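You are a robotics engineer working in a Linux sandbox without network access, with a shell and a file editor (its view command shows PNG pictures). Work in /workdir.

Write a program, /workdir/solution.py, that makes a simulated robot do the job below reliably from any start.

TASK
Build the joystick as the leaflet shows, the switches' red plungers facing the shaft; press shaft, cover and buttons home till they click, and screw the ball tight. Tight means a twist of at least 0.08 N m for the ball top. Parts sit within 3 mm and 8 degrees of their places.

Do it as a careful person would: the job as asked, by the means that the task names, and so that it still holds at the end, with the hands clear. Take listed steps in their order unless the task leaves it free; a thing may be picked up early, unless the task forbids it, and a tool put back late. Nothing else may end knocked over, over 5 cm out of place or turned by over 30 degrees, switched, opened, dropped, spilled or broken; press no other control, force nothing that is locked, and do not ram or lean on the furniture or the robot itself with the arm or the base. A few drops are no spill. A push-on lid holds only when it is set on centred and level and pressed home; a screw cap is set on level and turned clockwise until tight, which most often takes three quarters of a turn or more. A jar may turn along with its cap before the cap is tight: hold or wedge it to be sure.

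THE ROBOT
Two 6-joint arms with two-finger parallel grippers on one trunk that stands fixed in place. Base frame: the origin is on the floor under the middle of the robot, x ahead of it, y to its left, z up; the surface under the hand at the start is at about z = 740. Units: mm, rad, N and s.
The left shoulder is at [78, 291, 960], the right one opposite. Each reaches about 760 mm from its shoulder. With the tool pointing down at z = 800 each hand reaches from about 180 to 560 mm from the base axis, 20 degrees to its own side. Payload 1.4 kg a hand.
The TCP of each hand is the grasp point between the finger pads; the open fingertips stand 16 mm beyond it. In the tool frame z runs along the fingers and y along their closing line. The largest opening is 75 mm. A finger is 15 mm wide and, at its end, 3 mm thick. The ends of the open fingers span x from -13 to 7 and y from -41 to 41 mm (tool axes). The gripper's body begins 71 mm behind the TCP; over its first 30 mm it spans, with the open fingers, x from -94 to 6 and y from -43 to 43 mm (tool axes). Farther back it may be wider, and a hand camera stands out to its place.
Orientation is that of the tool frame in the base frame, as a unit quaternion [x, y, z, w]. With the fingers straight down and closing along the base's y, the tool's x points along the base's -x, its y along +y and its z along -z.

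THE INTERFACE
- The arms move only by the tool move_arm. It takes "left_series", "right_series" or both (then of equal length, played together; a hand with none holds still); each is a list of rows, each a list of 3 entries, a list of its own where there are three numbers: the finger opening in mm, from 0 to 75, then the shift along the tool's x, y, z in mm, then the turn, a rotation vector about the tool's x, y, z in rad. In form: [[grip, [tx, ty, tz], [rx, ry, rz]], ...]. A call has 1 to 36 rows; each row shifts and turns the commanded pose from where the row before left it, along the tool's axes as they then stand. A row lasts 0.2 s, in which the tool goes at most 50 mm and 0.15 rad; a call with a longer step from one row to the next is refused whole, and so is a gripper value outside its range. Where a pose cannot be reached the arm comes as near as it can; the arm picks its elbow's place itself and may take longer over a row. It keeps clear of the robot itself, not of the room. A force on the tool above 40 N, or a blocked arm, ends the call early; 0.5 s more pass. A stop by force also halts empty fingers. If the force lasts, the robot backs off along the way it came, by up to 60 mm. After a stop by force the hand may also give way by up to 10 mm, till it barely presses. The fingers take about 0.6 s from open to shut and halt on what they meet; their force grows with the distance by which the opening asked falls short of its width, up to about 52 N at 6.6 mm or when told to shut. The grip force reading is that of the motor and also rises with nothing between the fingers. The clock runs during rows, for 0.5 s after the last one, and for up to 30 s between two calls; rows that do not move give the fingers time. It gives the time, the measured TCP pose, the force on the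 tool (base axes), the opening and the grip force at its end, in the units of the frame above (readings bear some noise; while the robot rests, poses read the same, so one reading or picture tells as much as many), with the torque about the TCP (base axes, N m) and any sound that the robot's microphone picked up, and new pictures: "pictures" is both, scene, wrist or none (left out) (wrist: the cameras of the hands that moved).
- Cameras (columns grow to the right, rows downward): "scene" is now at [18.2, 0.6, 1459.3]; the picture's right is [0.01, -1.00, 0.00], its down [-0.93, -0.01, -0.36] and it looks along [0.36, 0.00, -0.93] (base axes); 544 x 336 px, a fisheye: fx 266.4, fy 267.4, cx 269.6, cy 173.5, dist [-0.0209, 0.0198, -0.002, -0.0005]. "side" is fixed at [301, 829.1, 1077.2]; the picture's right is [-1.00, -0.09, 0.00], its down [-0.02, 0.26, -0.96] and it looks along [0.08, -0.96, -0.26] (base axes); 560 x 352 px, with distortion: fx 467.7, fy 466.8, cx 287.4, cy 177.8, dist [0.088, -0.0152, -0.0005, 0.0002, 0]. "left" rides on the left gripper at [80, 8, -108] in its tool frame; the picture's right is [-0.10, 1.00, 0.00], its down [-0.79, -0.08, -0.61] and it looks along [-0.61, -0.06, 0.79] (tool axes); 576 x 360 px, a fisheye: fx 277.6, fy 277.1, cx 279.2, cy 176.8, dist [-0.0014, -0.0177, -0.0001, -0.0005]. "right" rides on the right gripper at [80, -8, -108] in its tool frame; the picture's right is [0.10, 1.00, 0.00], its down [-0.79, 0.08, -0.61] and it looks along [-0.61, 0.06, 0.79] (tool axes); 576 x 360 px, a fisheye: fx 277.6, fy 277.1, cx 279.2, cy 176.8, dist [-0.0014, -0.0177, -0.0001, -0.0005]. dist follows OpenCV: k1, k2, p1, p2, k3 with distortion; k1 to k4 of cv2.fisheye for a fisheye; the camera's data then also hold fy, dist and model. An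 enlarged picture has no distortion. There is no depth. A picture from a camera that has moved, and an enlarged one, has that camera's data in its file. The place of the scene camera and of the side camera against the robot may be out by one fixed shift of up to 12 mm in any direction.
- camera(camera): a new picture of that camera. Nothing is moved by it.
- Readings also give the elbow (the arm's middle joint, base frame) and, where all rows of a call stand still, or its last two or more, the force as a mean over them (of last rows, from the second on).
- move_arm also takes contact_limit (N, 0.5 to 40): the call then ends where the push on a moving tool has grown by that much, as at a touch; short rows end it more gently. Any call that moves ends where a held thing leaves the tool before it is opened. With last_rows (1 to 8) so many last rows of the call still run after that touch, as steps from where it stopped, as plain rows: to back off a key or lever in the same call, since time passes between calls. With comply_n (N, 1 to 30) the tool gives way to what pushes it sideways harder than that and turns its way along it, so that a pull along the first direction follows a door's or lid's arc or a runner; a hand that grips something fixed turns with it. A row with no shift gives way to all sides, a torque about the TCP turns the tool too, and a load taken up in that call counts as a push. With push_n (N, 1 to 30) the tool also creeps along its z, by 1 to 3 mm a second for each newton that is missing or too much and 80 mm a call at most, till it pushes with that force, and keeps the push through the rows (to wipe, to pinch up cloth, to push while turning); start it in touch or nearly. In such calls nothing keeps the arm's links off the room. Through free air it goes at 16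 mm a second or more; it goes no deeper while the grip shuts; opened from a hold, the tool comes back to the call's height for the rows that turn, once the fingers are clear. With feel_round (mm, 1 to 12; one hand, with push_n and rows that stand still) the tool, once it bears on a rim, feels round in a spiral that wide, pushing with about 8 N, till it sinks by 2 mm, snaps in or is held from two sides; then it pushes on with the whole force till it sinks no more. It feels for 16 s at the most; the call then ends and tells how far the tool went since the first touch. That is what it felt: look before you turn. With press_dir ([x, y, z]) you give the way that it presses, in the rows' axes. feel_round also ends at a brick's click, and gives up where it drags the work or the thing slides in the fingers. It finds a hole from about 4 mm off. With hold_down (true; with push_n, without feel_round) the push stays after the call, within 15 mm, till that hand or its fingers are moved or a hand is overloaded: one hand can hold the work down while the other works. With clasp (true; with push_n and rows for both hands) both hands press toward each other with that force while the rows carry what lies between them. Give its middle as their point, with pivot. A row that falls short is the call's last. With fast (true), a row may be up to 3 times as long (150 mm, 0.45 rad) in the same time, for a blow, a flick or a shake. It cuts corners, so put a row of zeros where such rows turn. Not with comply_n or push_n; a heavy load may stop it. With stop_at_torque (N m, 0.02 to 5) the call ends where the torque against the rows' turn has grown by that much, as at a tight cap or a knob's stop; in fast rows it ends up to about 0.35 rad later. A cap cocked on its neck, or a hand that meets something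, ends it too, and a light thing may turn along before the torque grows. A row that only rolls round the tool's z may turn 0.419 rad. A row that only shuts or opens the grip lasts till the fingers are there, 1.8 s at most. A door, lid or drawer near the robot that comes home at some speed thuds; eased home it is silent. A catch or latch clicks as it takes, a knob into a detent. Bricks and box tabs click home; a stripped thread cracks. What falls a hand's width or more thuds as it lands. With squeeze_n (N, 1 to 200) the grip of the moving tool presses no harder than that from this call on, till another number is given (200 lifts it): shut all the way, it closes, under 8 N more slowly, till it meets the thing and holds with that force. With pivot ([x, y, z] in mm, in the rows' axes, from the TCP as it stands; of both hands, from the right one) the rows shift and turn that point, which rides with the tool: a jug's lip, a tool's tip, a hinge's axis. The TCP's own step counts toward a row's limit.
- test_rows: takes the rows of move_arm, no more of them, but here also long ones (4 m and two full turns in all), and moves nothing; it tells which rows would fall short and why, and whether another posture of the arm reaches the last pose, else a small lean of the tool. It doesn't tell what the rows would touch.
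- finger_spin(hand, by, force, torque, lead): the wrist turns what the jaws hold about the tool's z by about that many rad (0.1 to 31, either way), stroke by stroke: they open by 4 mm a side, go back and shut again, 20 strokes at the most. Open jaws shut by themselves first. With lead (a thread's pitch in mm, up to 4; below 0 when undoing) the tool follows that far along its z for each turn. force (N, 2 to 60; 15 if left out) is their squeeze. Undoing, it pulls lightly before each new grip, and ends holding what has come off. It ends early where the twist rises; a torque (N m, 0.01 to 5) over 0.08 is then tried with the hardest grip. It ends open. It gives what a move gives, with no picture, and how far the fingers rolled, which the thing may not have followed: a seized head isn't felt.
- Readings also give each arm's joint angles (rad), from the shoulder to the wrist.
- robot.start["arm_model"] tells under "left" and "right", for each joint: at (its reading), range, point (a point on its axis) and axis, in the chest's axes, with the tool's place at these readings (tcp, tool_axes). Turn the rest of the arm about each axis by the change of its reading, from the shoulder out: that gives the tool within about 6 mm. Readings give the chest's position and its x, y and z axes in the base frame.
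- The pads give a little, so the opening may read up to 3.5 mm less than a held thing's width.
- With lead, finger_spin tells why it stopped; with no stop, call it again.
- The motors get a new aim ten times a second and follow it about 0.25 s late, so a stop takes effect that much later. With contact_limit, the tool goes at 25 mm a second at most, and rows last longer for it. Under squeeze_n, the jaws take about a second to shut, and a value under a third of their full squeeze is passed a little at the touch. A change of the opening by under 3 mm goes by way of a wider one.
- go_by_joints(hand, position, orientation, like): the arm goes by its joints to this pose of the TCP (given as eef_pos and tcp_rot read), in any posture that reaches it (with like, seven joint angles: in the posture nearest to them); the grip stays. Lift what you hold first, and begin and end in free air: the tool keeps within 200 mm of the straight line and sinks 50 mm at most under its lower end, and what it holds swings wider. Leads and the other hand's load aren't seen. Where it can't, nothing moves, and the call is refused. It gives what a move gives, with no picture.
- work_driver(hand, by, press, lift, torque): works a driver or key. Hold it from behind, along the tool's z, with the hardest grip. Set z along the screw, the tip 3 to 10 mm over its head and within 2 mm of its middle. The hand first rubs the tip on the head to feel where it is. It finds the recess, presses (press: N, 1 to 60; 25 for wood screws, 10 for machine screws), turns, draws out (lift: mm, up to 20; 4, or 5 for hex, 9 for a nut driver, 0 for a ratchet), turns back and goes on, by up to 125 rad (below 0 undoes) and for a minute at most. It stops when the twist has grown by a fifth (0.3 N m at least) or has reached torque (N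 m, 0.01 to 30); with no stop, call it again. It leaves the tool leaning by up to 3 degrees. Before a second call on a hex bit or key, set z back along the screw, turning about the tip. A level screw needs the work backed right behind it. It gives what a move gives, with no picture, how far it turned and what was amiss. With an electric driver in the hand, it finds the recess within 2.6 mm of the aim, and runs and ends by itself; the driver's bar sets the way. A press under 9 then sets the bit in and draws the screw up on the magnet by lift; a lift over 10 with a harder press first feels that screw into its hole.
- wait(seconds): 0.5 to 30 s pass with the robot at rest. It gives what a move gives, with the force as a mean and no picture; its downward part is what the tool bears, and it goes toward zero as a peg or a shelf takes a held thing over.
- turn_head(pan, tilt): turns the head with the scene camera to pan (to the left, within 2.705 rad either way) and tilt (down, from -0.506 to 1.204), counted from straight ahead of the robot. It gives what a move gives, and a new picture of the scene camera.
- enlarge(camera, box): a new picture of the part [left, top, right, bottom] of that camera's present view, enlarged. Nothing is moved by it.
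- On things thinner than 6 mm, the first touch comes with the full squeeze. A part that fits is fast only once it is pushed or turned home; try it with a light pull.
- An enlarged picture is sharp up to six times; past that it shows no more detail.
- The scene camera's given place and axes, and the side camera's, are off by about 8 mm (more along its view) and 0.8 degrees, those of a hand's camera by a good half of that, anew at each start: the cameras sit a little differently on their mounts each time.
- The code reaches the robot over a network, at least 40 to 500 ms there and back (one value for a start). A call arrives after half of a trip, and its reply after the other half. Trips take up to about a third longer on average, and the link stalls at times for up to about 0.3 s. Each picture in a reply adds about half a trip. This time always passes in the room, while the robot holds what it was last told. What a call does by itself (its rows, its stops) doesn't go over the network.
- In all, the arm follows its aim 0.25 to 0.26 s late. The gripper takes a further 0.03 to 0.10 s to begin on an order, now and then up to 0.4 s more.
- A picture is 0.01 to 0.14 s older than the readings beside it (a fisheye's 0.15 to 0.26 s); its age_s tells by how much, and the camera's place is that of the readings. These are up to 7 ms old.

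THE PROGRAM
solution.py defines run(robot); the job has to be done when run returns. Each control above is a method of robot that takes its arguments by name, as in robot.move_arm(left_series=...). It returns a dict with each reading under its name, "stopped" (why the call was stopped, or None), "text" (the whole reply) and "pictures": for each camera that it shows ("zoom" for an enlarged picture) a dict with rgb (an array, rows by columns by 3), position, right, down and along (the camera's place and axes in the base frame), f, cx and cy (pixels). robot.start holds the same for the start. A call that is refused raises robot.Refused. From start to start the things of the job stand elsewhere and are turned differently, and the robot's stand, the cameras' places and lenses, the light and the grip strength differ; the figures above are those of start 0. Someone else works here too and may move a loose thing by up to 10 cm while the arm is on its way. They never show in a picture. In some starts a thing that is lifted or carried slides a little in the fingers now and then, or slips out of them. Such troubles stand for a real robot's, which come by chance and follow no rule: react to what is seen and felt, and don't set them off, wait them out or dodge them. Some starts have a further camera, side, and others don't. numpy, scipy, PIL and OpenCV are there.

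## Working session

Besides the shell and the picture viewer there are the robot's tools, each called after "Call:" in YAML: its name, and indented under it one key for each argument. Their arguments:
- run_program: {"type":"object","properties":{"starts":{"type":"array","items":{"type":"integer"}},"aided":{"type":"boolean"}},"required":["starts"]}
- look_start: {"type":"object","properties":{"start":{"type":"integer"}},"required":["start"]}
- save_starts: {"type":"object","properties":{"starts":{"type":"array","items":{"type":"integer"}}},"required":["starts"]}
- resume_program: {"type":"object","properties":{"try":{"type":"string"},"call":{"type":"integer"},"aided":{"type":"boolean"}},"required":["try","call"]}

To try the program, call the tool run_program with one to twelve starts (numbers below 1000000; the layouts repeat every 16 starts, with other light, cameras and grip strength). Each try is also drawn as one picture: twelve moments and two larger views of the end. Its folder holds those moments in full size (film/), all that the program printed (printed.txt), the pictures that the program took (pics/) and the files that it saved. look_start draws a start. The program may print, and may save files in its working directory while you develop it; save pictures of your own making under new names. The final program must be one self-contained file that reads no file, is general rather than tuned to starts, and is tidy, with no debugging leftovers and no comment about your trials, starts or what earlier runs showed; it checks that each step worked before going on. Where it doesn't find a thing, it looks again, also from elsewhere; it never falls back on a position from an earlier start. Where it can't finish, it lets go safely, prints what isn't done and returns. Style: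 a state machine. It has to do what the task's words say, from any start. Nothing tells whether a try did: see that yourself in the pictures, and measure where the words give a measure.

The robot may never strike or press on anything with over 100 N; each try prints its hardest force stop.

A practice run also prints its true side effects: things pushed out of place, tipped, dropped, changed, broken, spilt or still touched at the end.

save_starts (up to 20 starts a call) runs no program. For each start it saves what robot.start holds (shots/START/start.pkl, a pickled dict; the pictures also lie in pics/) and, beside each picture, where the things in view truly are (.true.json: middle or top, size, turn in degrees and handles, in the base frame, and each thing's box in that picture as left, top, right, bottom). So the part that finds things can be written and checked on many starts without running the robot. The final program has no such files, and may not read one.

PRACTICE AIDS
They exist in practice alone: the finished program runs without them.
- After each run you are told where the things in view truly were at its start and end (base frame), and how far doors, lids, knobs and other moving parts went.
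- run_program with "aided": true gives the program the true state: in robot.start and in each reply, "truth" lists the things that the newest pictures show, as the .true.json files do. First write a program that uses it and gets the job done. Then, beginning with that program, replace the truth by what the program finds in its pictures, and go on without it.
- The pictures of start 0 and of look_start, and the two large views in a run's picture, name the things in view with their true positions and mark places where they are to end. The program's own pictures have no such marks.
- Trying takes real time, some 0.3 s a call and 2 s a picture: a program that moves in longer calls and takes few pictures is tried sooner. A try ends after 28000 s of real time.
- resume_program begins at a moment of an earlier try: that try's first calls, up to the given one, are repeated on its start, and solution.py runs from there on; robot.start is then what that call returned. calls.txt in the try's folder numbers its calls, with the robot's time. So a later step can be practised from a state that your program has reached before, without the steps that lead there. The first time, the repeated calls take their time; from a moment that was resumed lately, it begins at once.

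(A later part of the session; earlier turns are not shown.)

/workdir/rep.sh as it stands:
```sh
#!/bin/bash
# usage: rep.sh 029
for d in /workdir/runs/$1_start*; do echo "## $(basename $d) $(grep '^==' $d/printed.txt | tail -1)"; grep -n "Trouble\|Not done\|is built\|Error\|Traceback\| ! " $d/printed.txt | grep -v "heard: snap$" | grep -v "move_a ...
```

Call:
run_program:
  starts: [208,209,220,219,221,222,223,224,225,236]
  aided: true

```text
start 208: the program ran to its end; ended at 1387 s after 889 calls; force stops 0; side effects: none; picture: runs/046_start208/film.png
truly, at the start (base frame, mm): joystick base middle [356.0, 22.0, 756.0], turned -113.0 degrees; micro switch middle [246.0, -57.0, 745.0], turned 68.0 degrees; micro switch middle [225.0, -131.0, 745.0], turned 61.0 degrees; micro switch middle [498.0, 88.0, 745.0], turned 84.0 degrees; micro switch middle [212.0, 12.0, 745.0], turned -93.0 degrees; actuator ring middle [476.0, -25.0, 746.0], turned -29.0 degrees; dust sleeve middle [334.0, -97.0, 756.0], turned -6.0 degrees; steel shaft middle [411.0, -91.0, 791.0], turned -89.0 degrees; joystick cover middle [430.0, 205.0, 764.0], turned 142.0 degrees; fire button middle [231.0, 74.0, 754.0], turned -118.0 degrees; fire button middle [248.0, 221.0, 754.0], turned -172.0 degrees; ball top middle [296.0, -184.0, 757.0], turned 57.0 degrees; parts holder middle [412.0, -118.0, 748.0], turned -89.0 degrees; address label middle [463.0, 385.0, 815.0], turned -90.0 degrees; label feeder middle [507.0, 385.0, 777.0], turned -90.0 degrees; leaflet middle [657.0, 70.0, 873.0], turned -96.0 degrees
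truly, at the end (base frame, mm): joystick base middle [376.0, 82.0, 756.0], turned -118.0 degrees; micro switch middle [371.0, 89.0, 769.0], turned 62.0 degrees; micro switch middle [408.0, 62.0, 769.0], turned -118.0 degrees; micro switch middle [376.0, 57.0, 769.0], turned 152.0 degrees; micro switch middle [403.0, 94.0, 769.0], turned -28.0 degrees; actuator ring middle [390.0, 75.0, 770.0], turned -147.0 degrees; dust sleeve middle [390.0, 75.0, 817.0], turned -93.0 degrees; steel shaft middle [390.0, 75.0, 797.0], turned 62.0 degrees; joystick cover middle [376.0, 82.0, 777.0], turned -118.0 degrees; fire button middle [347.0, 122.0, 783.0], turned -100.0 degrees; fire button middle [327.0, 84.0, 783.0], turned 176.0 degrees; ball top middle [390.0, 75.0, 851.0], turned 89.0 degrees; brown mailer right inner wall middle [324.0, 506.0, 741.0], turned to 0.0 degrees (shut 90.0, open 0.0); brown mailer right wall top middle [324.0, 535.0, 741.0], turned to 0.0 degrees (shut 90.0, open 0.0); brown mailer right front ear middle [247.0, 573.0, 741.0], turned to -0.0 degrees (shut 90.0, open 0.0); brown mailer right outer wall middle [324.0, 565.0, 741.0], turned to -0.0 degrees (shut 90.0, open 0.0)
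truly, parts that move: brown mailer right inner wall turns from 90 (shut) to 0 (open) degrees: 0 at the start, 0 to 0 on the way, 0 at the end; brown mailer right wall top turns from 90 (shut) to 0 (open) degrees: 0 at the start, 0 to 0 on the way, 0 at the end; brown mailer right front ear turns from 90 (shut) to 0 (open) degrees: -0 at the start, -0 to -0 on the way, -0 at the end; brown mailer right outer wall turns from 90 (shut) to 0 (open) degrees: -0 at the start, -0 to -0 on the way, -0 at the end

start 209: the program ran to its end; ended at 1102 s after 776 calls; force stops 0; side effects: none; picture: runs/046_start209/film.png
truly, at the start (base frame, mm): joystick base middle [365.0, 106.0, 756.0], turned 95.0 degrees; micro switch middle [481.0, 120.0, 745.0], turned -99.0 degrees; micro switch middle [277.0, -183.0, 745.0], turned 161.0 degrees; micro switch middle [224.0, 42.0, 745.0], turned 11.0 degrees; micro switch middle [421.0, -18.0, 745.0], turned -95.0 degrees; actuator ring middle [358.0, -162.0, 746.0], turned -29.0 degrees; dust sleeve middle [475.0, -62.0, 756.0], turned -105.0 degrees; steel shaft middle [367.0, -1.0, 791.0], turned -94.0 degrees; joystick cover middle [499.0, 247.0, 764.0], turned -6.0 degrees; fire button middle [234.0, 172.0, 754.0], turned 147.0 degrees; fire button middle [247.0, 238.0, 754.0], turned -52.0 degrees; ball top middle [292.0, 5.0, 757.0], turned 34.0 degrees; parts holder middle [365.0, -28.0, 748.0], turned -94.0 degrees; address label middle [463.0, 435.0, 815.0], turned -90.0 degrees; label feeder middle [507.0, 435.0, 777.0], turned -90.0 degrees; brown mailer right inner wall middle [324.0, 556.0, 741.0], turned to 0.0 degrees (shut 90.0, open 0.0)
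truly, at the end (base frame, mm): joystick base middle [371.0, 131.0, 756.0], turned 97.0 degrees; micro switch middle [378.0, 129.0, 769.0], turned -82.0 degrees; micro switch middle [332.0, 129.0, 769.0], turned 97.0 degrees; micro switch middle [355.0, 106.0, 769.0], turned -173.0 degrees; micro switch middle [355.0, 152.0, 769.0], turned 8.0 degrees; actuator ring middle [355.0, 129.0, 770.0], turned 98.0 degrees; dust sleeve middle [355.0, 129.0, 817.0], turned -33.0 degrees; steel shaft middle [355.0, 129.0, 797.0], turned -172.0 degrees; joystick cover middle [371.0, 131.0, 777.0], turned 98.0 degrees; fire button middle [417.0, 115.0, 783.0], turned 65.0 degrees; fire button middle [412.0, 158.0, 783.0], turned -31.0 degrees; ball top middle [355.0, 129.0, 851.0], turned -33.0 degrees; brown mailer right inner wall middle [324.0, 556.0, 741.0], turned to 0.0 degrees (shut 90.0, open 0.0); address label middle [463.0, 435.0, 815.0], turned -90.0 degrees; brown mailer right wall top middle [324.0, 585.0, 741.0], turned to 0.0 degrees (shut 90.0, open 0.0); brown mailer right front ear middle [247.0, 623.0, 741.0], turned to -0.0 degrees (shut 90.0, open 0.0)
truly, parts that move: brown mailer right inner wall turns from 90 (shut) to 0 (open) degrees: 0 at the start, 0 to 0 on the way, 0 at the end; brown mailer right wall top turns from 90 (shut) to 0 (open) degrees: 0 at the start, 0 to 0 on the way, 0 at the end; brown mailer right front ear turns from 90 (shut) to 0 (open) degrees: -0 at the start, -0 to -0 on the way, -0 at the end

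start 220: the program ran to its end; ended at 1308 s after 765 calls; force stops 0; side effects: none; picture: runs/046_start220/film.png
truly, at the start (base frame, mm): joystick base middle [587.0, 123.0, 756.0], turned 83.0 degrees; micro switch middle [427.0, 67.0, 745.0], turned 79.0 degrees; micro switch middle [471.0, 194.0, 745.0], turned -52.0 degrees; micro switch middle [380.0, 126.0, 745.0], turned -3.0 degrees; micro switch middle [511.0, -20.0, 745.0], turned -136.0 degrees; actuator ring middle [468.0, 135.0, 746.0], turned -129.0 degrees; dust sleeve middle [443.0, -127.0, 756.0], turned -105.0 degrees; steel shaft middle [670.0, 2.0, 791.0], turned -98.0 degrees; joystick cover middle [483.0, 341.0, 764.0], turned -64.0 degrees; fire button middle [373.0, 9.0, 754.0], turned 142.0 degrees; fire button middle [479.0, 39.0, 754.0], turned -73.0 degrees; ball top middle [606.0, 257.0, 757.0], turned 141.0 degrees; parts holder middle [666.0, -25.0, 748.0], turned -98.0 degrees; address label middle [613.0, 485.0, 815.0], turned -90.0 degrees
truly, at the end (base frame, mm): joystick base middle [588.0, 127.0, 756.0], turned 74.0 degrees; micro switch middle [552.0, 141.0, 769.0], turned 74.0 degrees; micro switch middle [594.0, 123.0, 769.0], turned -106.0 degrees; micro switch middle [582.0, 153.0, 769.0], turned -16.0 degrees; micro switch middle [564.0, 110.0, 769.0], turned 164.0 degrees; actuator ring middle [573.0, 131.0, 770.0], turned -131.0 degrees; dust sleeve middle [573.0, 131.0, 817.0], turned -91.0 degrees; steel shaft middle [573.0, 132.0, 797.0], turned -107.0 degrees; joystick cover middle [588.0, 127.0, 777.0], turned 74.0 degrees; fire button middle [637.0, 136.0, 783.0], turned -55.0 degrees; fire button middle [624.0, 94.0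, 783.0], turned 74.0 degrees; ball top middle [573.0, 132.0, 851.0], turned 139.0 degrees; brown mailer right front ear middle [397.0, 673.0, 741.0], turned to -0.0 degrees (shut 90.0, open 0.0); brown mailer right inner wall middle [474.0, 606.0, 741.0], turned to 0.0 degrees (shut 90.0, open 0.0); brown mailer right wall top middle [474.0, 635.0, 741.0], turned to 0.0 degrees (shut 90.0, open 0.0); brown mailer right outer wall middle [474.0, 665.0, 741.0], turned to -0.0 degrees (shut 90.0, open 0.0)
truly, parts that move: brown mailer right front ear turns from 90 (shut) to 0 (open) degrees: -0 at the start, -0 to -0 on the way, -0 at the end; brown mailer right inner wall turns from 90 (shut) to 0 (open) degrees: 0 at the start, 0 to 0 on the way, 0 at the end; brown mailer right wall top turns from 90 (shut) to 0 (open) degrees: 0 at the start, 0 to 0 on the way, 0 at the end; brown mailer right outer wall turns from 90 (shut) to 0 (open) degrees: -0 at the start, -0 to -0 on the way, -0 at the end

start 219: the program ran to its end; ended at 1245 s after 733 calls; force stops 0; side effects: none; picture: runs/046_start219/film.png
truly, at the start (base frame, mm): joystick base middle [516.0, 20.0, 756.0], turned -93.0 degrees; micro switch middle [370.0, -37.0, 745.0], turned -141.0 degrees; micro switch middle [388.0, 50.0, 745.0], turned 163.0 degrees; micro switch middle [574.0, -122.0, 745.0], turned 102.0 degrees; micro switch middle [297.0, 173.0, 745.0], turned 110.0 degrees; actuator ring middle [410.0, -136.0, 746.0], turned -15.0 degrees; dust sleeve middle [325.0, -157.0, 756.0], turned 30.0 degrees; steel shaft middle [479.0, -109.0, 791.0], turned -97.0 degrees; joystick cover middle [424.0, 240.0, 764.0], turned 108.0 degrees; fire button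 middle [502.0, 139.0, 754.0], turned 117.0 degrees; fire button middle [267.0, 273.0, 754.0], turned 68.0 degrees; ball top middle [578.0, -179.0, 757.0], turned -163.0 degrees; address label middle [513.0, 385.0, 815.0], turned -90.0 degrees; parts holder middle [476.0, -136.0, 748.0], turned -97.0 degrees; label feeder middle [557.0, 385.0, 777.0], turned -90.0 degrees; brown mailer right inner wall middle [374.0, 506.0, 741.0], turned to 0.0 degrees (shut 90.0, open 0.0)
truly, at the end (base frame, mm): joystick base middle [521.0, 25.0, 756.0], turned -98.0 degrees; micro switch middle [559.0, 16.0, 769.0], turned -98.0 degrees; micro switch middle [531.0, 1.0, 769.0], turned 172.0 degrees; micro switch middle [543.0, 44.0, 769.0], turned -9.0 degrees; micro switch middle [515.0, 29.0, 769.0], turned 82.0 degrees; actuator ring middle [537.0, 22.0, 770.0], turned -8.0 degrees; dust sleeve middle [537.0, 22.0, 817.0], turned -26.0 degrees; steel shaft middle [537.0, 23.0, 797.0], turned -99.0 degrees; joystick cover middle [521.0, 25.0, 777.0], turned -98.0 degrees; fire button middle [481.0, 53.0, 783.0], turned 94.0 degrees; fire button middle [474.0, 9.0, 783.0], turned -60.0 degrees; ball top middle [537.0, 23.0, 851.0], turned -126.0 degrees; brown mailer right front ear middle [297.0, 573.0, 741.0], turned to -0.0 degrees (shut 90.0, open 0.0); brown mailer right inner wall middle [374.0, 506.0, 741.0], turned to 0.0 degrees (shut 90.0, open 0.0); brown mailer right wall top middle [374.0, 535.0, 741.0], turned to 0.0 degrees (shut 90.0, open 0.0); brown mailer right outer wall middle [374.0, 565.0, 741.0], turned to -0.0 degrees (shut 90.0, open 0.0)
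truly, parts that move: brown mailer right inner wall turns from 90 (shut) to 0 (open) degrees: 0 at the start, 0 to 0 on the way, 0 at the end; brown mailer right front ear turns from 90 (shut) to 0 (open) degrees: -0 at the start, -0 to -0 on the way, -0 at the end; brown mailer right wall top turns from 90 (shut) to 0 (open) degrees: 0 at the start, 0 to 0 on the way, 0 at the end; brown mailer right outer wall turns from 90 (shut) to 0 (open) degrees: -0 at the start, -0 to -0 on the way, -0 at the end

start 221: the program ran to its end; ended at 1058 s after 630 calls; force stops 0; side effects: none; picture: runs/046_start221/film.png
truly, at the start (base frame, mm): joystick base middle [409.0, -49.0, 756.0], turned -90.0 degrees; micro switch middle [548.0, -267.0, 745.0], turned -133.0 degrees; micro switch middle [385.0, -163.0, 745.0], turned 138.0 degrees; micro switch middle [303.0, 166.0, 745.0], turned -70.0 degrees; micro switch middle [512.0, 20.0, 745.0], turned 149.0 degrees; actuator ring middle [421.0, -309.0, 746.0], turned -77.0 degrees; dust sleeve middle [341.0, 52.0, 756.0], turned 167.0 degrees; steel shaft middle [475.0, -147.0, 791.0], turned -82.0 degrees; joystick cover middle [481.0, 123.0, 764.0], turned -180.0 degrees; fire button middle [305.0, -148.0, 754.0], turned 129.0 degrees; fire button middle [291.0, -50.0, 754.0], turned -82.0 degrees; ball top middle [539.0, -43.0, 757.0], turned 173.0 degrees; address label middle [513.0, 285.0, 815.0], turned -90.0 degrees; label feeder middle [557.0, 285.0, 777.0], turned -90.0 degrees; parts holder middle [478.0, -174.0, 748.0], turned -82.0 degrees; brown mailer right inner wall middle [374.0, 406.0, 741.0], turned to 0.0 degrees (shut 90.0, open 0.0)
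truly, at the end (base frame, mm): joystick base middle [395.0, -38.0, 756.0], turned -116.0 degrees; micro switch middle [429.0, -57.0, 769.0], turned -116.0 degrees; micro switch middle [391.0, -32.0, 769.0], turned 64.0 degrees; micro switch middle [397.0, -63.0, 769.0], turned 154.0 degrees; micro switch middle [422.0, -26.0, 769.0], turned -26.0 degrees; actuator ring middle [410.0, -44.0, 770.0], turned -13.0 degrees; dust sleeve middle [410.0, -44.0, 817.0], turned 123.0 degrees; steel shaft middle [409.0, -44.0, 797.0], turned -116.0 degrees; joystick cover middle [395.0, -38.0, 777.0], turned -116.0 degrees; fire button middle [346.0, -38.0, 783.0], turned 103.0 degrees; fire button middle [365.0, 1.0, 783.0], turned -138.0 degrees; ball top middle [409.0, -44.0, 851.0], turned 153.0 degrees; brown mailer right front ear middle [297.0, 473.0, 741.0], turned to -0.0 degrees (shut 90.0, open 0.0); brown mailer right wall top middle [374.0, 435.0, 741.0], turned to 0.0 degrees (shut 90.0, open 0.0); brown mailer right inner wall middle [374.0, 406.0, 741.0], turned to 0.0 degrees (shut 90.0, open 0.0); brown mailer right outer wall middle [374.0, 465.0, 741.0], turned to -0.0 degrees (shut 90.0, open 0.0)
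truly, parts that move: brown mailer right inner wall turns from 90 (shut) to 0 (open) degrees: 0 at the start, 0 to 0 on the way, 0 at the end; brown mailer right front ear turns from 90 (shut) to 0 (open) degrees: -0 at the start, -0 to -0 on the way, -0 at the end; brown mailer right wall top turns from 90 (shut) to 0 (open) degrees: 0 at the start, 0 to 0 on the way, 0 at the end; brown mailer right outer wall turns from 90 (shut) to 0 (open) degrees: -0 at the start, -0 to -0 on the way, -0 at the end

start 222: the program ran to its end; ended at 1279 s after 708 calls; force stops 0; side effects: none; picture: runs/046_start222/film.png
truly, at the start (base frame, mm): joystick base middle [351.0, -59.0, 756.0], turned -2.0 degrees; micro switch middle [232.0, -16.0, 745.0], turned 99.0 degrees; micro switch middle [249.0, -185.0, 745.0], turned -93.0 degrees; micro switch middle [488.0, -149.0, 745.0], turned 30.0 degrees; micro switch middle [229.0, 47.0, 745.0], turned -122.0 degrees; actuator ring middle [431.0, -156.0, 746.0], turned -113.0 degrees; dust sleeve middle [386.0, 272.0, 756.0], turned -147.0 degrees; steel shaft middle [442.0, -31.0, 791.0], turned -87.0 degrees; joystick cover middle [467.0, 144.0, 764.0], turned 65.0 degrees; fire button middle [286.0, 126.0, 754.0], turned 59.0 degrees; fire button middle [293.0, 358.0, 754.0], turned 101.0 degrees; ball top middle [530.0, -49.0, 757.0], turned -104.0 degrees; parts holder middle [443.0, -58.0, 748.0], turned -87.0 degrees; address label middle [463.0, 435.0, 815.0], turned -90.0 degrees; label feeder middle [507.0, 435.0, 777.0], turned -90.0 degrees; leaflet middle [695.0, 101.0, 873.0], turned -98.0 degrees
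truly, at the end (base frame, mm): joystick base middle [340.0, -53.0, 756.0], turned -6.0 degrees; micro switch middle [347.0, -15.0, 769.0], turned -7.0 degrees; micro switch middle [364.0, -43.0, 769.0], turned -96.0 degrees; micro switch middle [336.0, -60.0, 769.0], turned 174.0 degrees; micro switch middle [319.0, -32.0, 769.0], turned 85.0 degrees; actuator ring middle [342.0, -37.0, 770.0], turned -88.0 degrees; dust sleeve middle [341.0, -37.0, 817.0], turned -120.0 degrees; steel shaft middle [342.0, -37.0, 797.0], turned -4.0 degrees; joystick cover middle [340.0, -53.0, 777.0], turned -6.0 degrees; fire button middle [358.0, -99.0, 783.0], turned 129.0 degrees; fire button middle [314.0, -95.0, 783.0], turned -66.0 degrees; ball top middle [342.0, -37.0, 851.0], turned -62.0 degrees; address label middle [463.0, 435.0, 815.0], turned -90.0 degrees; brown mailer right inner wall middle [324.0, 556.0, 741.0], turned to 0.0 degrees (shut 90.0, open 0.0); brown mailer right wall top middle [324.0, 585.0, 741.0], turned to 0.0 degrees (shut 90.0, open 0.0); brown mailer right front ear middle [247.0, 623.0, 741.0], turned to -0.0 degrees (shut 90.0, open 0.0)
truly, parts that move: brown mailer right inner wall turns from 90 (shut) to 0 (open) degrees: 0 at the start, 0 to 0 on the way, 0 at the end; brown mailer right wall top turns from 90 (shut) to 0 (open) degrees: 0 at the start, 0 to 0 on the way, 0 at the end; brown mailer right front ear turns from 90 (shut) to 0 (open) degrees: -0 at the start, -0 to -0 on the way, -0 at the end

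start 223: the program ran to its end; ended at 1050 s after 646 calls; force stops 0; side effects: none; picture: runs/046_start223/film.png
truly, at the start (base frame, mm): joystick base middle [379.0, -34.0, 756.0], turned -87.0 degrees; micro switch middle [379.0, -148.0, 745.0], turned -103.0 degrees; micro switch middle [486.0, -71.0, 745.0], turned 65.0 degrees; micro switch middle [317.0, -137.0, 745.0], turned 104.0 degrees; micro switch middle [324.0, -198.0, 745.0], turned -12.0 degrees; actuator ring middle [219.0, -4.0, 746.0], turned 117.0 degrees; dust sleeve middle [216.0, -61.0, 756.0], turned -10.0 degrees; steel shaft middle [457.0, -161.0, 791.0], turned -85.0 degrees; joystick cover middle [359.0, 104.0, 764.0], turned -74.0 degrees; fire button middle [299.0, -276.0, 754.0], turned -172.0 degrees; fire button middle [330.0, 283.0, 754.0], turned -43.0 degrees; ball top middle [488.0, 96.0, 757.0], turned 54.0 degrees; parts holder middle [459.0, -188.0, 748.0], turned -85.0 degrees; address label middle [463.0, 335.0, 815.0], turned -90.0 degrees; leaflet middle [666.0, 12.0, 873.0], turned -85.0 degrees; label feeder middle [507.0, 335.0, 777.0], turned -90.0 degrees
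truly, at the end (base frame, mm): joystick base middle [371.0, -27.0, 756.0], turned -88.0 degrees; micro switch middle [385.0, -49.0, 769.0], turned -178.0 degrees; micro switch middle [389.0, -4.0, 769.0], turned 2.0 degrees; micro switch middle [364.0, -25.0, 769.0], turned 92.0 degrees; micro switch middle [410.0, -29.0, 769.0], turned -88.0 degrees; actuator ring middle [387.0, -27.0, 770.0], turned 87.0 degrees; dust sleeve middle [387.0, -27.0, 817.0], turned -40.0 degrees; steel shaft middle [387.0, -27.0, 797.0], turned 2.0 degrees; joystick cover middle [371.0, -27.0, 777.0], turned -88.0 degrees; fire button middle [328.0, -50.0, 783.0], turned -142.0 degrees; fire button middle [327.0, -6.0, 783.0], turned -28.0 degrees; ball top middle [387.0, -27.0, 851.0], turned 41.0 degrees; brown mailer right front ear middle [247.0, 523.0, 741.0], turned to -0.0 degrees (shut 90.0, open 0.0); brown mailer right inner wall middle [324.0, 456.0, 741.0], turned to 0.0 degrees (shut 90.0, open 0.0); brown mailer right wall top middle [324.0, 485.0, 741.0], turned to 0.0 degrees (shut 90.0, open 0.0); brown mailer right outer wall middle [324.0, 515.0, 741.0], turned to -0.0 degrees (shut 90.0, open 0.0)
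truly, parts that move: brown mailer right front ear turns from 90 (shut) to 0 (open) degrees: -0 at the start, -0 to -0 on the way, -0 at the end; brown mailer right inner wall turns from 90 (shut) to 0 (open) degrees: 0 at the start, 0 to 0 on the way, 0 at the end; brown mailer right wall top turns from 90 (shut) to 0 (open) degrees: 0 at the start, 0 to 0 on the way, 0 at the end; brown mailer right outer wall turns from 90 (shut) to 0 (open) degrees: -0 at the start, -0 to -0 on the way, -0 at the end

start 224: the program ran to its end; ended at 1230 s after 790 calls; force stops 0; side effects: none; picture: runs/046_start224/film.png
truly, at the start (base frame, mm): joystick base middle [356.0, 22.0, 756.0], turned -113.0 degrees; micro switch middle [246.0, -57.0, 745.0], turned 68.0 degrees; micro switch middle [225.0, -131.0, 745.0], turned 61.0 degrees; micro switch middle [499.0, 88.0, 745.0], turned 84.0 degrees; micro switch middle [212.0, 12.0, 745.0], turned -93.0 degrees; actuator ring middle [476.0, -26.0, 746.0], turned -29.0 degrees; dust sleeve middle [334.0, -97.0, 756.0], turned -6.0 degrees; steel shaft middle [411.0, -92.0, 791.0], turned -89.0 degrees; joystick cover middle [430.0, 205.0, 764.0], turned 142.0 degrees; fire button middle [231.0, 74.0, 754.0], turned -118.0 degrees; fire button middle [248.0, 221.0, 754.0], turned -172.0 degrees; ball top middle [296.0, -184.0, 757.0], turned 57.0 degrees; address label middle [463.0, 385.0, 815.0], turned -90.0 degrees; label feeder middle [507.0, 385.0, 777.0], turned -90.0 degrees; parts holder middle [412.0, -119.0, 748.0], turned -89.0 degrees; leaflet middle [657.0, 70.0, 873.0], turned -96.0 degrees
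truly, at the end (base frame, mm): joystick base middle [354.0, 21.0, 756.0], turned -122.0 degrees; micro switch middle [349.0, 27.0, 769.0], turned 57.0 degrees; micro switch middle [353.0, -5.0, 769.0], turned 148.0 degrees; micro switch middle [385.0, -2.0, 769.0], turned -123.0 degrees; micro switch middle [382.0, 30.0, 769.0], turned -32.0 degrees; actuator ring middle [367.0, 12.0, 770.0], turned 148.0 degrees; dust sleeve middle [367.0, 13.0, 817.0], turned 82.0 degrees; steel shaft middle [367.0, 13.0, 797.0], turned -32.0 degrees; joystick cover middle [354.0, 21.0, 777.0], turned -122.0 degrees; fire button middle [328.0, 63.0, 783.0], turned -105.0 degrees; fire button middle [305.0, 26.0, 783.0], turned 172.0 degrees; ball top middle [367.0, 13.0, 851.0], turned 10.0 degrees; brown mailer right inner wall middle [324.0, 506.0, 741.0], turned to 0.0 degrees (shut 90.0, open 0.0); brown mailer right wall top middle [324.0, 535.0, 741.0], turned to 0.0 degrees (shut 90.0, open 0.0); brown mailer right front ear middle [247.0, 573.0, 741.0], turned to -0.0 degrees (shut 90.0, open 0.0); brown mailer right outer wall middle [324.0, 565.0, 741.0], turned to -0.0 degrees (shut 90.0, open 0.0)
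truly, parts that move: brown mailer right inner wall turns from 90 (shut) to 0 (open) degrees: 0 at the start, 0 to 0 on the way, 0 at the end; brown mailer right wall top turns from 90 (shut) to 0 (open) degrees: 0 at the start, 0 to 0 on the way, 0 at the end; brown mailer right front ear turns from 90 (shut) to 0 (open) degrees: -0 at the start, -0 to -0 on the way, -0 at the end; brown mailer right outer wall turns from 90 (shut) to 0 (open) degrees: -0 at the start, -0 to -0 on the way, -0 at the end

start 225: the program ran to its end; ended at 1085 s after 768 calls; force stops 0; side effects: none; picture: runs/046_start225/film.png
truly, at the start (base frame, mm): joystick base middle [365.0, 106.0, 756.0], turned 95.0 degrees; micro switch middle [481.0, 120.0, 745.0], turned -99.0 degrees; micro switch middle [277.0, -183.0, 745.0], turned 161.0 degrees; micro switch middle [224.0, 42.0, 745.0], turned 11.0 degrees; micro switch middle [421.0, -18.0, 745.0], turned -95.0 degrees; actuator ring middle [358.0, -162.0, 746.0], turned -29.0 degrees; dust sleeve middle [475.0, -62.0, 756.0], turned -105.0 degrees; steel shaft middle [367.0, -1.0, 791.0], turned -94.0 degrees; joystick cover middle [499.0, 247.0, 764.0], turned -6.0 degrees; fire button middle [234.0, 172.0, 754.0], turned 147.0 degrees; fire button middle [247.0, 238.0, 754.0], turned -52.0 degrees; ball top middle [292.0, 5.0, 757.0], turned 34.0 degrees; parts holder middle [365.0, -28.0, 748.0], turned -94.0 degrees; address label middle [463.0, 435.0, 815.0], turned -90.0 degrees; label feeder middle [507.0, 435.0, 777.0], turned -90.0 degrees; brown mailer right inner wall middle [324.0, 556.0, 741.0], turned to 0.0 degrees (shut 90.0, open 0.0)
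truly, at the end (base frame, mm): joystick base middle [364.0, 109.0, 756.0], turned 87.0 degrees; micro switch middle [370.0, 106.0, 769.0], turned -93.0 degrees; micro switch middle [325.0, 114.0, 769.0], turned 87.0 degrees; micro switch middle [344.0, 87.0, 769.0], turned 177.0 degrees; micro switch middle [352.0, 132.0, 769.0], turned -3.0 degrees; actuator ring middle [348.0, 110.0, 770.0], turned 88.0 degrees; dust sleeve middle [348.0, 110.0, 817.0], turned -93.0 degrees; steel shaft middle [348.0, 110.0, 797.0], turned 177.0 degrees; joystick cover middle [364.0, 109.0, 777.0], turned 87.0 degrees; fire button middle [407.0, 85.0, 783.0], turned 55.0 degrees; fire button middle [409.0, 129.0, 783.0], turned -41.0 degrees; ball top middle [348.0, 110.0, 851.0], turned 76.0 degrees; brown mailer right inner wall middle [324.0, 556.0, 741.0], turned to 0.0 degrees (shut 90.0, open 0.0); address label middle [463.0, 435.0, 815.0], turned -90.0 degrees; brown mailer right wall top middle [324.0, 585.0, 741.0], turned to 0.0 degrees (shut 90.0, open 0.0); brown mailer right front ear middle [247.0, 623.0, 741.0], turned to -0.0 degrees (shut 90.0, open 0.0)
truly, parts that move: brown mailer right inner wall turns from 90 (shut) to 0 (open) degrees: 0 at the start, 0 to 0 on the way, 0 at the end; brown mailer right wall top turns from 90 (shut) to 0 (open) degrees: 0 at the start, 0 to 0 on the way, 0 at the end; brown mailer right front ear turns from 90 (shut) to 0 (open) degrees: -0 at the start, -0 to -0 on the way, -0 at the end

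start 236: the program ran to its end; ended at 1245 s after 773 calls; force stops 0; side effects: none; picture: runs/046_start236/film.png
truly, at the start (base frame, mm): joystick base middle [587.0, 123.0, 756.0], turned 83.0 degrees; micro switch middle [427.0, 67.0, 745.0], turned 79.0 degrees; micro switch middle [471.0, 194.0, 745.0], turned -52.0 degrees; micro switch middle [380.0, 126.0, 745.0], turned -3.0 degrees; micro switch middle [511.0, -20.0, 745.0], turned -136.0 degrees; actuator ring middle [468.0, 135.0, 746.0], turned -129.0 degrees; dust sleeve middle [443.0, -127.0, 756.0], turned -105.0 degrees; steel shaft middle [670.0, 2.0, 791.0], turned -98.0 degrees; joystick cover middle [483.0, 341.0, 764.0], turned -64.0 degrees; fire button middle [373.0, 9.0, 754.0], turned 142.0 degrees; fire button middle [479.0, 39.0, 754.0], turned -73.0 degrees; ball top middle [606.0, 257.0, 757.0], turned 141.0 degrees; address label middle [613.0, 485.0, 815.0], turned -90.0 degrees; parts holder middle [666.0, -25.0, 748.0], turned -98.0 degrees
truly, at the end (base frame, mm): joystick base middle [589.0, 123.0, 756.0], turned 75.0 degrees; micro switch middle [552.0, 136.0, 769.0], turned 75.0 degrees; micro switch middle [594.0, 118.0, 769.0], turned -105.0 degrees; micro switch middle [582.0, 148.0, 769.0], turned -15.0 degrees; micro switch middle [564.0, 106.0, 769.0], turned 165.0 degrees; actuator ring middle [573.0, 127.0, 770.0], turned -130.0 degrees; dust sleeve middle [573.0, 127.0, 817.0], turned -87.0 degrees; steel shaft middle [573.0, 127.0, 797.0], turned -105.0 degrees; joystick cover middle [589.0, 123.0, 777.0], turned 75.0 degrees; fire button middle [637.0, 133.0, 783.0], turned -53.0 degrees; fire button middle [626.0, 91.0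, 783.0], turned 76.0 degrees; ball top middle [573.0, 127.0, 851.0], turned 140.0 degrees; brown mailer right front ear middle [397.0, 673.0, 741.0], turned to -0.0 degrees (shut 90.0, open 0.0); brown mailer right inner wall middle [474.0, 606.0, 741.0], turned to 0.0 degrees (shut 90.0, open 0.0); brown mailer right wall top middle [474.0, 635.0, 741.0], turned to 0.0 degrees (shut 90.0, open 0.0); brown mailer right outer wall middle [474.0, 665.0, 741.0], turned to -0.0 degrees (shut 90.0, open 0.0)
truly, parts that move: brown mailer right front ear turns from 90 (shut) to 0 (open) degrees: -0 at the start, -0 to -0 on the way, -0 at the end; brown mailer right inner wall turns from 90 (shut) to 0 (open) degrees: 0 at the start, 0 to 0 on the way, 0 at the end; brown mailer right wall top turns from 90 (shut) to 0 (open) degrees: 0 at the start, 0 to 0 on the way, 0 at the end; brown mailer right outer wall turns from 90 (shut) to 0 (open) degrees: -0 at the start, -0 to -0 on the way, -0 at the end
```

```bash
cd /workdir && cp final_v2.py solution.py; ./rep.sh 046 12
```

```text
## 046_start208 == finish call 886 clock 1380 real 1408
23:Trouble in carry: the base is not where it was
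179:   ! 287 move_arm stopped in row 19 (right hand): the arm was blocked (arm near the robot's body); the commanded pose is now the measured one
180:Trouble in fetch: stopped in row 19 (right hand): the arm was blocked (arm near the robot's body); the commanded pose is now the measured one
191:   ! 318 move_arm left hand out of reach, approached as far as the arm can: row 8 (row 8: the arm would meet the robot's body; short by 3.0 mm and 0.017 rad)
192:Trouble in fetch: the arm fell short
480:Trouble in start_thread: a pose is out of reach
539:The joystick is built.
## 046_start209 == finish call 773 clock 1096 real 1207
324:Trouble in fetch: the sleeve is not where it was
447:The joystick is built.
## 046_start219 == finish call 730 clock 1235 real 1332
345:Trouble in fetch: the sleeve is not where it was
409:Trouble in start_thread: a pose is out of reach
480:The joystick is built.
## 046_start220 == finish call 762 clock 1298 real 1397
29:Trouble in align: a pose is out of reach
458:Trouble in start_thread: a pose is out of reach
532:The joystick is built.
## 046_start221 == finish call 627 clock 1048 real 1177
428:The joystick is built.
## 046_start222 == finish call 705 clock 1270 real 1308
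427:The joystick is built.
## 046_start223 == finish call 643 clock 1042 real 1133
441:The joystick is built.
## 046_start224 == finish call 787 clock 1222 real 1318
120:   ! 157 move_arm stopped in row 15 (left hand): the arm was blocked (arm near the robot's body); the commanded pose is now the measured one
121:Trouble in fetch: stopped in row 15 (left hand): the arm was blocked (arm near the robot's body); the commanded pose is now the measured one
132:   ! 193 move_arm right hand out of reach, approached as far as the arm can: row 3 (row 3: the arm would meet the robot's body; short by 4.0 mm and 0.017 rad)
133:Trouble in fetch: the arm fell short
143:   ! 225 move_arm stopped in row 18 (right hand): the arm was blocked (arm near the robot's body); the commanded pose is now the measured one
144:Trouble in fetch: stopped in row 18 (right hand): the arm was blocked (arm near the robot's body); the commanded pose is now the measured one
465:The joystick is built.
## 046_start225 == finish call 764 clock 1078 real 1164
84:Trouble in fetch: the switch is not where it was
439:The joystick is built.
## 046_start236 == finish call 770 clock 1237 real 1268
24:Trouble in align: a pose is out of reach
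72:Trouble in fetch: the switch is not where it was
527:The joystick is built.
```

```bash
cd /workdir; sed -n 114,165p runs/046_start224/printed.txt | cut -c1-210; echo ......; sed -n 172,205p runs/046_start208/printed.txt | cut -c1-210
```

```text
147 seated switch 0.85 261 [-0.1  0.3  1.7 -0.  -0.7 -0.2]
== accept call 147 clock 213 real 213
   T ('k base', 356, 22, 756, -113, 0) ('switch', 351, 27, 769, 66, 0) ('switch', 359, -4, 769, 158, 0) ('switch', 391, 4, 769, -114, 0)
== choose call 147 clock 213 real 213
155 plan switch 4 switch left (0, 2.1, 8) -0.0 8.67 [219.2  18.9 740. ] True 0.3 1.0
== fetch call 155 clock 213 real 216
   ! 157 move_arm stopped in row 15 (left hand): the arm was blocked (arm near the robot's body); the commanded pose is now the measured one
Trouble in fetch: stopped in row 15 (left hand): the arm was blocked (arm near the robot's body); the commanded pose is now the measured one
== recover call 157 clock 220 real 218
   T ('k base', 356, 22, 756, -113, 0) ('switch', 351, 27, 769, 66, 0) ('switch', 359, -4, 769, 158, 0) ('switch', 391, 4, 769, -114, 0) ('switch', 212, 12, 745, -93, 0) ('r ring', 476, -26, 746, -29, 0) ('slee
== survey call 160 clock 225 real 219
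171 survey []
== look_around call 171 clock 232 real 230
== sight call 171 clock 232 real 230
== choose call 171 clock 232 real 230
182 plan switch 4 switch right (0, 2.1, 8) -0.0 8.85 [218.9  18.7 739.9] True -0.15 1.0
== fetch call 182 clock 232 real 235
187 see switch 0.82 337 [-0.9  1.1  1.8  0.1  0.4  0.7]
   ! 193 move_arm right hand out of reach, approached as far as the arm can: row 3 (row 3: the arm would meet the robot's body; short by 4.0 mm and 0.017 rad)
Trouble in fetch: the arm fell short
== recover call 193 clock 249 real 242
   T ('k base', 356, 22, 756, -113, 0) ('switch', 351, 27, 769, 66, 0) ('switch', 359, -4, 769, 158, 0) ('switch', 391, 4, 769, -114, 0) ('switch', 212, 12, 745, -93, 0) ('r ring', 476, -26, 746, -29, 0) ('slee
== survey call 196 clock 254 real 244
206 survey []
== look_around call 206 clock 261 real 257
== sight call 206 clock 261 real 257
== choose call 206 clock 261 real 257
223 plan switch 4 switch right (0, 2.1, 8) -0.0 9.24 [218.4  19.  740.3] True -0.3 1.0
== fetch call 223 clock 261 real 265
   ! 225 move_arm stopped in row 18 (right hand): the arm was blocked (arm near the robot's body); the commanded pose is now the measured one
Trouble in fetch: stopped in row 18 (right hand): the arm was blocked (arm near the robot's body); the commanded pose is now the measured one
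== recover call 225 clock 274 real 268
   T ('k base', 356, 22, 756, -113, 0) ('switch', 351, 27, 769, 66, 0) ('switch', 359, -4, 769, 158, 0) ('switch', 391, 4, 769, -114, 0) ('switch', 212, 12, 745, -93, 0) ('r ring', 476, -26, 746, -29, 0) ('slee
== survey call 228 clock 278 real 271
239 survey []
== look_around call 239 clock 285 real 283
== sight call 239 clock 285 real 283
== choose call 239 clock 285 real 283
== seek call 239 clock 285 real 283
247 survey []
248 hunt switch red 0.81 298 [218.8  17.2 738.7] 0 [211.9  17.4 749. ]
257 see switch 0.82 286 [-2.6  1.6  2.5  0.2  0.  -0. ]
257 fallen switch [216.8  17.  740.2] 0 [  88.3 -143.8  -23.8   -0.     0.2  -70. ]
   T ('k base', 356, 22, 756, -113, 0) ('switch', 351, 27, 769, 66, 0) ('switch', 359, -4, 769, 158, 0) ('switch', 391, 4, 769, -114, 0) ('switch', 212, 12, 745, -93, 0) ('r ring', 476, -26, 746, -29, 0) ('slee
== choose call 257 clock 320 real 316
273 plan switch 4 switch left (-2.9, 0, 8) -0.37 6.35 [216.8  17.  740.2] True 0.0 1.0
== fetch call 273 clock 320 real 321
281 see switch 0.73 279 [-1.3  1.5  0.2  0.1 -0.2 -0. ]
284 see switch 0.71 277 [-1.5 -0.2  0.9 -0.1 -0.1 -0.2]
286 down [-0.3 -0.2  1.2 -0.  -0.1 -0. ] [ 0.8  2.8 -2.5  1.2 -0.6 -0.9]
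287 grip 32.9 33.8
== set_down call 288 clock 348 real 334
......
271 see base 0.78 434 [ 0.8  0.8 -0.4 -0.1 -0.   0.2]
271 seated switch 0.82 337 [ 0.1 -0.3  0.5 -0.4  1.  -0.4]
== accept call 271 clock 369 real 341
   T ('k base', 373, 85, 756, -112, 0) ('switch', 368, 91, 769, 68, 0) ('switch', 408, 68, 769, -112, 0) ('switch', 377, 59, 769, 158, 0)
== choose call 271 clock 369 real 341
282 plan switch 4 switch right (0, 2.1, 8) -0.0 8.66 [216.5  17.6 740. ] True -0.3 1.0
== fetch call 282 clock 369 real 346
   ! 287 move_arm stopped in row 19 (right hand): the arm was blocked (arm near the robot's body); the commanded pose is now the measured one
Trouble in fetch: stopped in row 19 (right hand): the arm was blocked (arm near the robot's body); the commanded pose is now the measured one
== recover call 287 clock 384 real 350
   T ('k base', 373, 85, 756, -112, 0) ('switch', 368, 91, 769, 68, 0) ('switch', 408, 68, 769, -112, 0) ('switch', 377, 59, 769, 158, 0) ('switch', 212, 12, 745, -93, 0) ('r ring', 476, -25, 746, -29, 0) ('sle
== survey call 290 clock 388 real 352
301 survey []
== look_around call 301 clock 395 real 363
== sight call 301 clock 395 real 363
== choose call 301 clock 395 real 363
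309 plan switch 4 switch left (0, 2.1, 8) -0.0 8.72 [216.4  17.8 739.9] True 0.3 1.0
== fetch call 309 clock 395 real 367
314 see switch 0.85 286 [ 0.4 -1.1  2.2 -0.3  0.   0.4]
   ! 318 move_arm left hand out of reach, approached as far as the arm can: row 8 (row 8: the arm would meet the robot's body; short by 3.0 mm and 0.017 rad)
Trouble in fetch: the arm fell short
== recover call 318 clock 412 real 372
   T ('k base', 373, 85, 756, -112, 0) ('switch', 368, 91, 769, 68, 0) ('switch', 408, 68, 769, -112, 0) ('switch', 377, 59, 769, 158, 0) ('switch', 212, 12, 745, -93, 0) ('r ring', 476, -25, 746, -29, 0) ('sle
== survey call 321 clock 418 real 374
331 survey []
== look_around call 331 clock 425 real 386
== sight call 331 clock 425 real 386
== choose call 331 clock 425 real 386
346 plan switch 4 switch left (-2.9, 0, 8) -0.37 6.13 [216.2  17.5 740.4] True 0.0 1.0
== fetch call 346 clock 425 real 392
351 see switch 0.78 289 [-2.4  1.2  1.   0.  -0.2 -0.3]
354 see switch 0.73 285 [0.  0.7 1.2 0.  0.1 0.5]
356 down [ 0.2 -0.6  1.5 -0.2 -0.2 -0.1] [-0.2  3.1 -0.3 -1.5 -0.1  1.4]
358 down [-0.6  1.4  0.1  0.2  0.2  0. ] [-0.6  3.1 -0.9 -2.6 -0.2  1.6]
```

```bash
cd /workdir && sed -n 1,75p src/b_kin.py; sed -n 470,486p runs/046_start208/printed.txt | cut -c1-200; sed -n 18,34p runs/046_start220/printed.txt | cut -c1-200; echo; sed -n 355,428p runs/046_start221/printed.txt | grep -v "^==" | cut -c1-170
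```

```text
# ----------------------------------------------------------------------------
# Arm geometry. Joints: swivel, shoulder, elbow, wrist pitch, wrist side, roll
# ----------------------------------------------------------------------------

SIDES = {"left": 1, "right": -1}
UPPER_ARM, FOREARM, WRIST = 264.0, (245.0, 60.0), 74.0
WRIST_TO_TCP = np.array([44.0, 0.0, 166.3])
FLIP = np.diag([-1.0, 1.0, -1.0])
JOINT_LOW = np.array([-1.6, -1.0, 0.45, -1.535, -1.5, -2.059])
JOINT_HIGH = np.array([1.6, 2.05, 3.0, 1.535, 1.5, 2.059])
STIFFNESS = np.array([80.0, 80.0, 80.0, 10.0, 10.0, 10.0]) * 1000  # N mm per rad
FRICTION = np.array([6, 14, 11, 8, 9, 7]) * 1e-3  # rad by which a joint trails its aim


def swivel_point(side):
    return np.array([60.0, 300.0 * side, 960.0])


def chain(side, q):
    """The tool's pose, and a point on each joint's axis with that axis."""
    swivel = rot(UP * q[0])
    across = swivel[:, 1]
    shoulder = swivel_point(side) + 20 * swivel[:, 0]
    elbow = shoulder + rot(across * q[1]) @ UP * UPPER_ARM
    fore = rot(across * (q[1] + q[2] - math.pi / 2)) @ swivel
    pitch = elbow + fore @ [FOREARM[0], 0, FOREARM[1]]
    link = rot(across * (q[1] + q[2] + q[3] - math.pi)) @ swivel
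    wrist = pitch - link[:, 2] * WRIST
    hand = link @ rot([q[4], 0, 0])
    tool = hand @ rot(UP * q[5]) @ FLIP
    points = np.array([swivel_point(side), shoulder, elbow, pitch, wrist, wrist])
    axes = np.array([UP, across, across, across, link[:, 0], hand[:, 2]])
    return pose(wrist + tool @ WRIST_TO_TCP, tool), points, axes


def forward(side, q):
    return chain(side, q)[0]


def jacobian(side, q):
    tool, points, axes = chain(side, q)
    return np.r_[np.cross(axes, tool[:3, 3] - points).T, axes.T]


def joints_for(side, tool):
    """The elbow-up joint angles of tool poses; NaN for those that are too far away."""
    wrist = tool[..., :3, 3] - tool[..., :3, :3] @ WRIST_TO_TCP - swivel_point(side)
    x, y, z = np.moveaxis(wrist, -1, 0)
    swivel = np.arctan2(y, x)
    m = np.moveaxis(tool[..., :3, :3] @ FLIP, (-2, -1), (0, 1))
    ahead = np.cos(swivel) * m[0] + np.sin(swivel) * m[1]
    across = np.cos(swivel) * m[1] - np.sin(swivel) * m[0]
    pitch = np.arctan2(ahead[2], m[2, 2])
    out = np.hypot(x, y) - 20 + WRIST * np.sin(pitch)
    up = z + WRIST * np.cos(pitch)
    fore = math.hypot(*FOREARM)
    cosine = (out ** 2 + up ** 2 - UPPER_ARM ** 2 - fore ** 2) / (2 * UPPER_ARM * fore)
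    bend = np.arccos(np.where(np.abs(cosine) < 1, cosine, np.nan))
    shoulder = np.arctan2(out, up) - np.arctan2(fore * np.sin(bend), UPPER_ARM + fore * cosine)
    elbow = bend + math.atan2(FOREARM[1], FOREARM[0])
    return np.stack([swivel, shoulder, elbow, pitch + math.pi - shoulder - elbow,
                     -np.arcsin(np.clip(across[2], -1, 1)), np.arctan2(across[0], across[1])], -1)


def joint_slack(q):
    """How far each joint is from its limits; a nearly straight elbow counts as nearer."""
    return np.minimum((q - JOINT_LOW) * [1, 1, 0.4, 1, 1, 1], JOINT_HIGH - q)


def within_limits(q, slack=0.005):
    return np.clip(q, JOINT_LOW + slack, JOINT_HIGH - slack)


def hand_down(position, yaw=0.0, tilt=0.0):
    """Fingers down, the camera looking along yaw; tilt leans the fingertips that way."""
664 see base 0.84 295 [ 1.6  0.8  1.4  0.6 -0.1 -0.2]
== align call 664 clock 978 real 879
666 slid 0.84 0.83 [-0.2  0.1  0.3  0.   0.  -0.1]
666 load ball 0.84 107 [ 0.   0.  -0.1  0.  -0.  -0. ]
666 see base 0.84 316 [ 0.9  0.1  0.8  0.4 -0.1 -0.2]
666 hover [ 1.1  0.3 16.1  0.1 -0.1 -0. ] [ 0.2  4.7 -0.2 -1.6  1.   1.9]
== insert call 666 clock 983 real 883
668 peck [-1.  -0.3  5.4  0.   0.5 -0.1] [-6.6 -6.8  0.5]
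== start_thread call 668 clock 990 real 893
674 pull [0.4 0.2 1.5] [ 0.1  0.3 -3.4]
Trouble in start_thread: a pose is out of reach
== recover call 676 clock 1004 real 915
   T ('k base', 374, 85, 756, -112, 0) ('switch', 369, 91, 769, 68, 0) ('switch', 409, 68, 769, -111, 0) ('switch', 378, 60, 769, 158, 0) ('switch', 400, 100, 769, -23, 0) ('r ring', 389, 79, 770, -14
== survey call 677 clock 1007 real 917
687 survey []
== look_around call 687 clock 1016 real 930
== sight call 687 clock 1016 real 930
 39 down [-0.8  0.3 -0.8  0.   0.1 -0. ] [-0.2  3.  -2.7 -0.7  0.1  0.1]
 40 grip 32.9 33.8
== carry call 41 clock 57 real 60
 45 slid 0.92 0.92 [-0.7  0.3 -0.6 -1.1  0.3 -0.6]
 45 load switch 0.92 236 [-1.   0.1 -0.1 -0.3  0.1  0. ]
 45 see base 0.9 722 [ 8.4 -2.8  5.1 -0.2 -0.3  0.5]
== align call 45 clock 61 real 69
 47 slid 0.93 0.93 [-0.4  0.  -0.7 -0.2 -0.2 -0.2]
 47 load switch 0.93 234 [-0.8 -0.1 -0.1 -0.  -0.1 -0. ]
 47 see base 0.9 695 [ 3.  -0.1 -0.4  0.   0.1  0.2]
 47 hover [-1.6  0.4 16.7 -0.1 -0.2 -0.1] [-0.6  0.8  3.  -4.   0.  -0.1]
Trouble in align: a pose is out of reach
== recover call 47 clock 66 real 74
   T ('k base', 587, 123, 756, 83, 0) ('switch', 427, 67, 745, 79, 0) ('switch', 592, 120, 785, -97, 0) ('switch', 380, 126, 745, -3, 0) ('switch', 511, -20, 745, -136, 0) ('r ring', 468, 135, 746, -1
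== survey call 47 clock 66 real 74
 57 survey []
== look_around call 57 clock 74 real 91

   T ('k base', 409, -49, 756, -90, 0) ('switch', 448, -52, 769, -91, 0) ('switch', 403, -46, 769, 89, 0) ('switch', 422, -71, 769, 180, 0) ('switch', 429, -26, 769, 0, 0
398 plan ball ball right (0.0, 0.0, 16.0) 0.38 2.16 [531.3 -42.1 740. ] False 0.0 1.0
402 see ball 0.93 107 [ 2.6 -0.9 -0.5 -0.   0.   0. ]
404 see ball 0.91 107 [-0.3  0.3 -0.2 -0.  -0.  -0. ]
405 down [ 0.2 -0.1  2.1  0.  -0.3 -0.2] [ 0.1  3.1 -1.8 -0.5  0.4  1.2]
406 down [-0.4 -0.  -0.6  0.1  0.   0. ] [ 0.1  3.4 -3.1  0.7 -0.   1.3]
407 grip 32.8 34
412 slid 0.75 0.76 [ 0.1 -0.3  0.1  0.1 -0.   0.7]
412 load ball 0.75 97 [ 0.1 -0.3  0.  -0.   0.   0.1]
412 see base 0.79 296 [ 0.   2.8  1.6  0.2 -0.   0.1]
414 slid 0.72 0.79 [ 0.   0.3 -0.4 -0.2 -0.  -1. ]
414 load ball 0.72 101 [-0.2  0.3 -0.   0.   0.  -0. ]
414 see base 0.79 287 [ 0.1  0.7  1.   0.2 -0.  -0. ]
414 hover [ 0.6  1.1 12.6 -0.1  0.1  0. ] [ 0.5  1.8 -1.4 -0.1 -0.1  1.3]
416 peck [ 1.1  1.1  6.9  0.1 -0.3  0.1] [-0.7  0.2  2.3]
422 pull [ 0.1 -0.6  0.9] [-6.1 -5.2 -4.7]
428 stroke right -0.0 2.7
429 see base 0.91 530 [-0.4  1.6  0.4  0.3 -0.1 -0.7]
429 seated ball 0.95 107 [-0.4 -0.2  4.1  0.5 -1.   0. ]
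430 see base 0.92 521 [-0.   0.1  0.3  0.1 -0.1 -0. ]
439 turned 4.9 [ 4.  9. 10. 10.  7.  4.  8.] 33.1
443 see base 0.9 522 [-0.8  0.1  0.4  0.1 -0.1  0.2]
452 turned 7.6 [ 5. 11.  8.  7.  7.  6.  8.] 33.0
456 see base 0.91 489 [-0.3  0.   0.3  0.1  0.   0.2]
465 turned 10.3 [3. 7. 9. 9. 8. 9. 6.] 33.1
469 see base 0.91 482 [-0.3  0.1  0.1  0.1  0.1  0.1]
478 turned 13.0 [ 9. 13. 10.  7.  9.  7. 10.] 33.2
482 see base 0.93 484 [-0.1  0.5  0.4  0.1  0.1 -0.1]
491 turned 15.7 [10.  6.  9.  3. 10. 11.  8.] 33.1
495 see base 0.93 526 [-0.1 -0.   0.1  0.  -0.1 -0. ]
504 turned 18.4 [10. 10.  9.  8.  7.  6.  7.] 32.8
508 see base 0.93 485 [-0.5  0.2  0.1  0.1  0.  -0. ]
517 turned 21.1 [7. 7. 9. 6. 4. 6. 8.] 32.7
521 see base 0.92 491 [ 0.  -0.1  0.6  0.1  0.   0.4]
530 turned 23.8 [ 8.  6.  2. 10. 11.  1.  7.] 32.9
534 see base 0.91 489 [-0.6 -0.5  0.1  0.   0.  -0. ]
543 turned 26.5 [ 8.  7.  9.  7.  6.  7. 11.] 33.2
547 see base 0.91 489 [-0.9 -0.2 -0.4 -0.1  0.1 -0.4]
556 turned 29.2 [ 8.  6.  8.  7.  9. 10. 10.] 33.2
560 see base 0.91 492 [-0.3 -0.1  0.3 -0.   0.   0.1]
569 turned 31.9 [ 5. 14.  7. 11.  8. 11.  7.] 33.3
573 see base 0.92 487 [ 0.5  0.8  0.   0.2 -0.3 -0. ]
589 turned 34.6 [ 3. 10.  7.  8. 10. 10.  8. 10.  9. 10.  5. 10.  8.  7.] 33.1
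593 see base 0.9 484 [-0.9 -0.6 -0.1 -0.1  0.1  0. ]
609 turned 37.3 [ 9. 10. 13.  9. 10. 12.  9. 10. 10.  7.  6.  5.  6. 12.] 32.9
613 see base 0.9 524 [-1.1 -0.4  0.  -0.  -0.1 -1. ]
623 tight 38.65 [ 9.  8. 15. 23. 19. 18. 42. 55.]
627 see base 0.9 460 [-11.1   8.5  -0.4  -0.4   0.3 -24.5]
627 seated ball 0.94 107 [ 0.4 -0.1  0.2  0.2  0.8 -0. ]
   T ('k base', 395, -38, 756, -116, 0) ('switch', 429, -57, 769, -116, 0) ('switch', 391, -32, 769, 64, 0) ('switch', 397, -63, 769, 154, 0) ('switch', 422, -26, 769, -2
The joystick is built.
```

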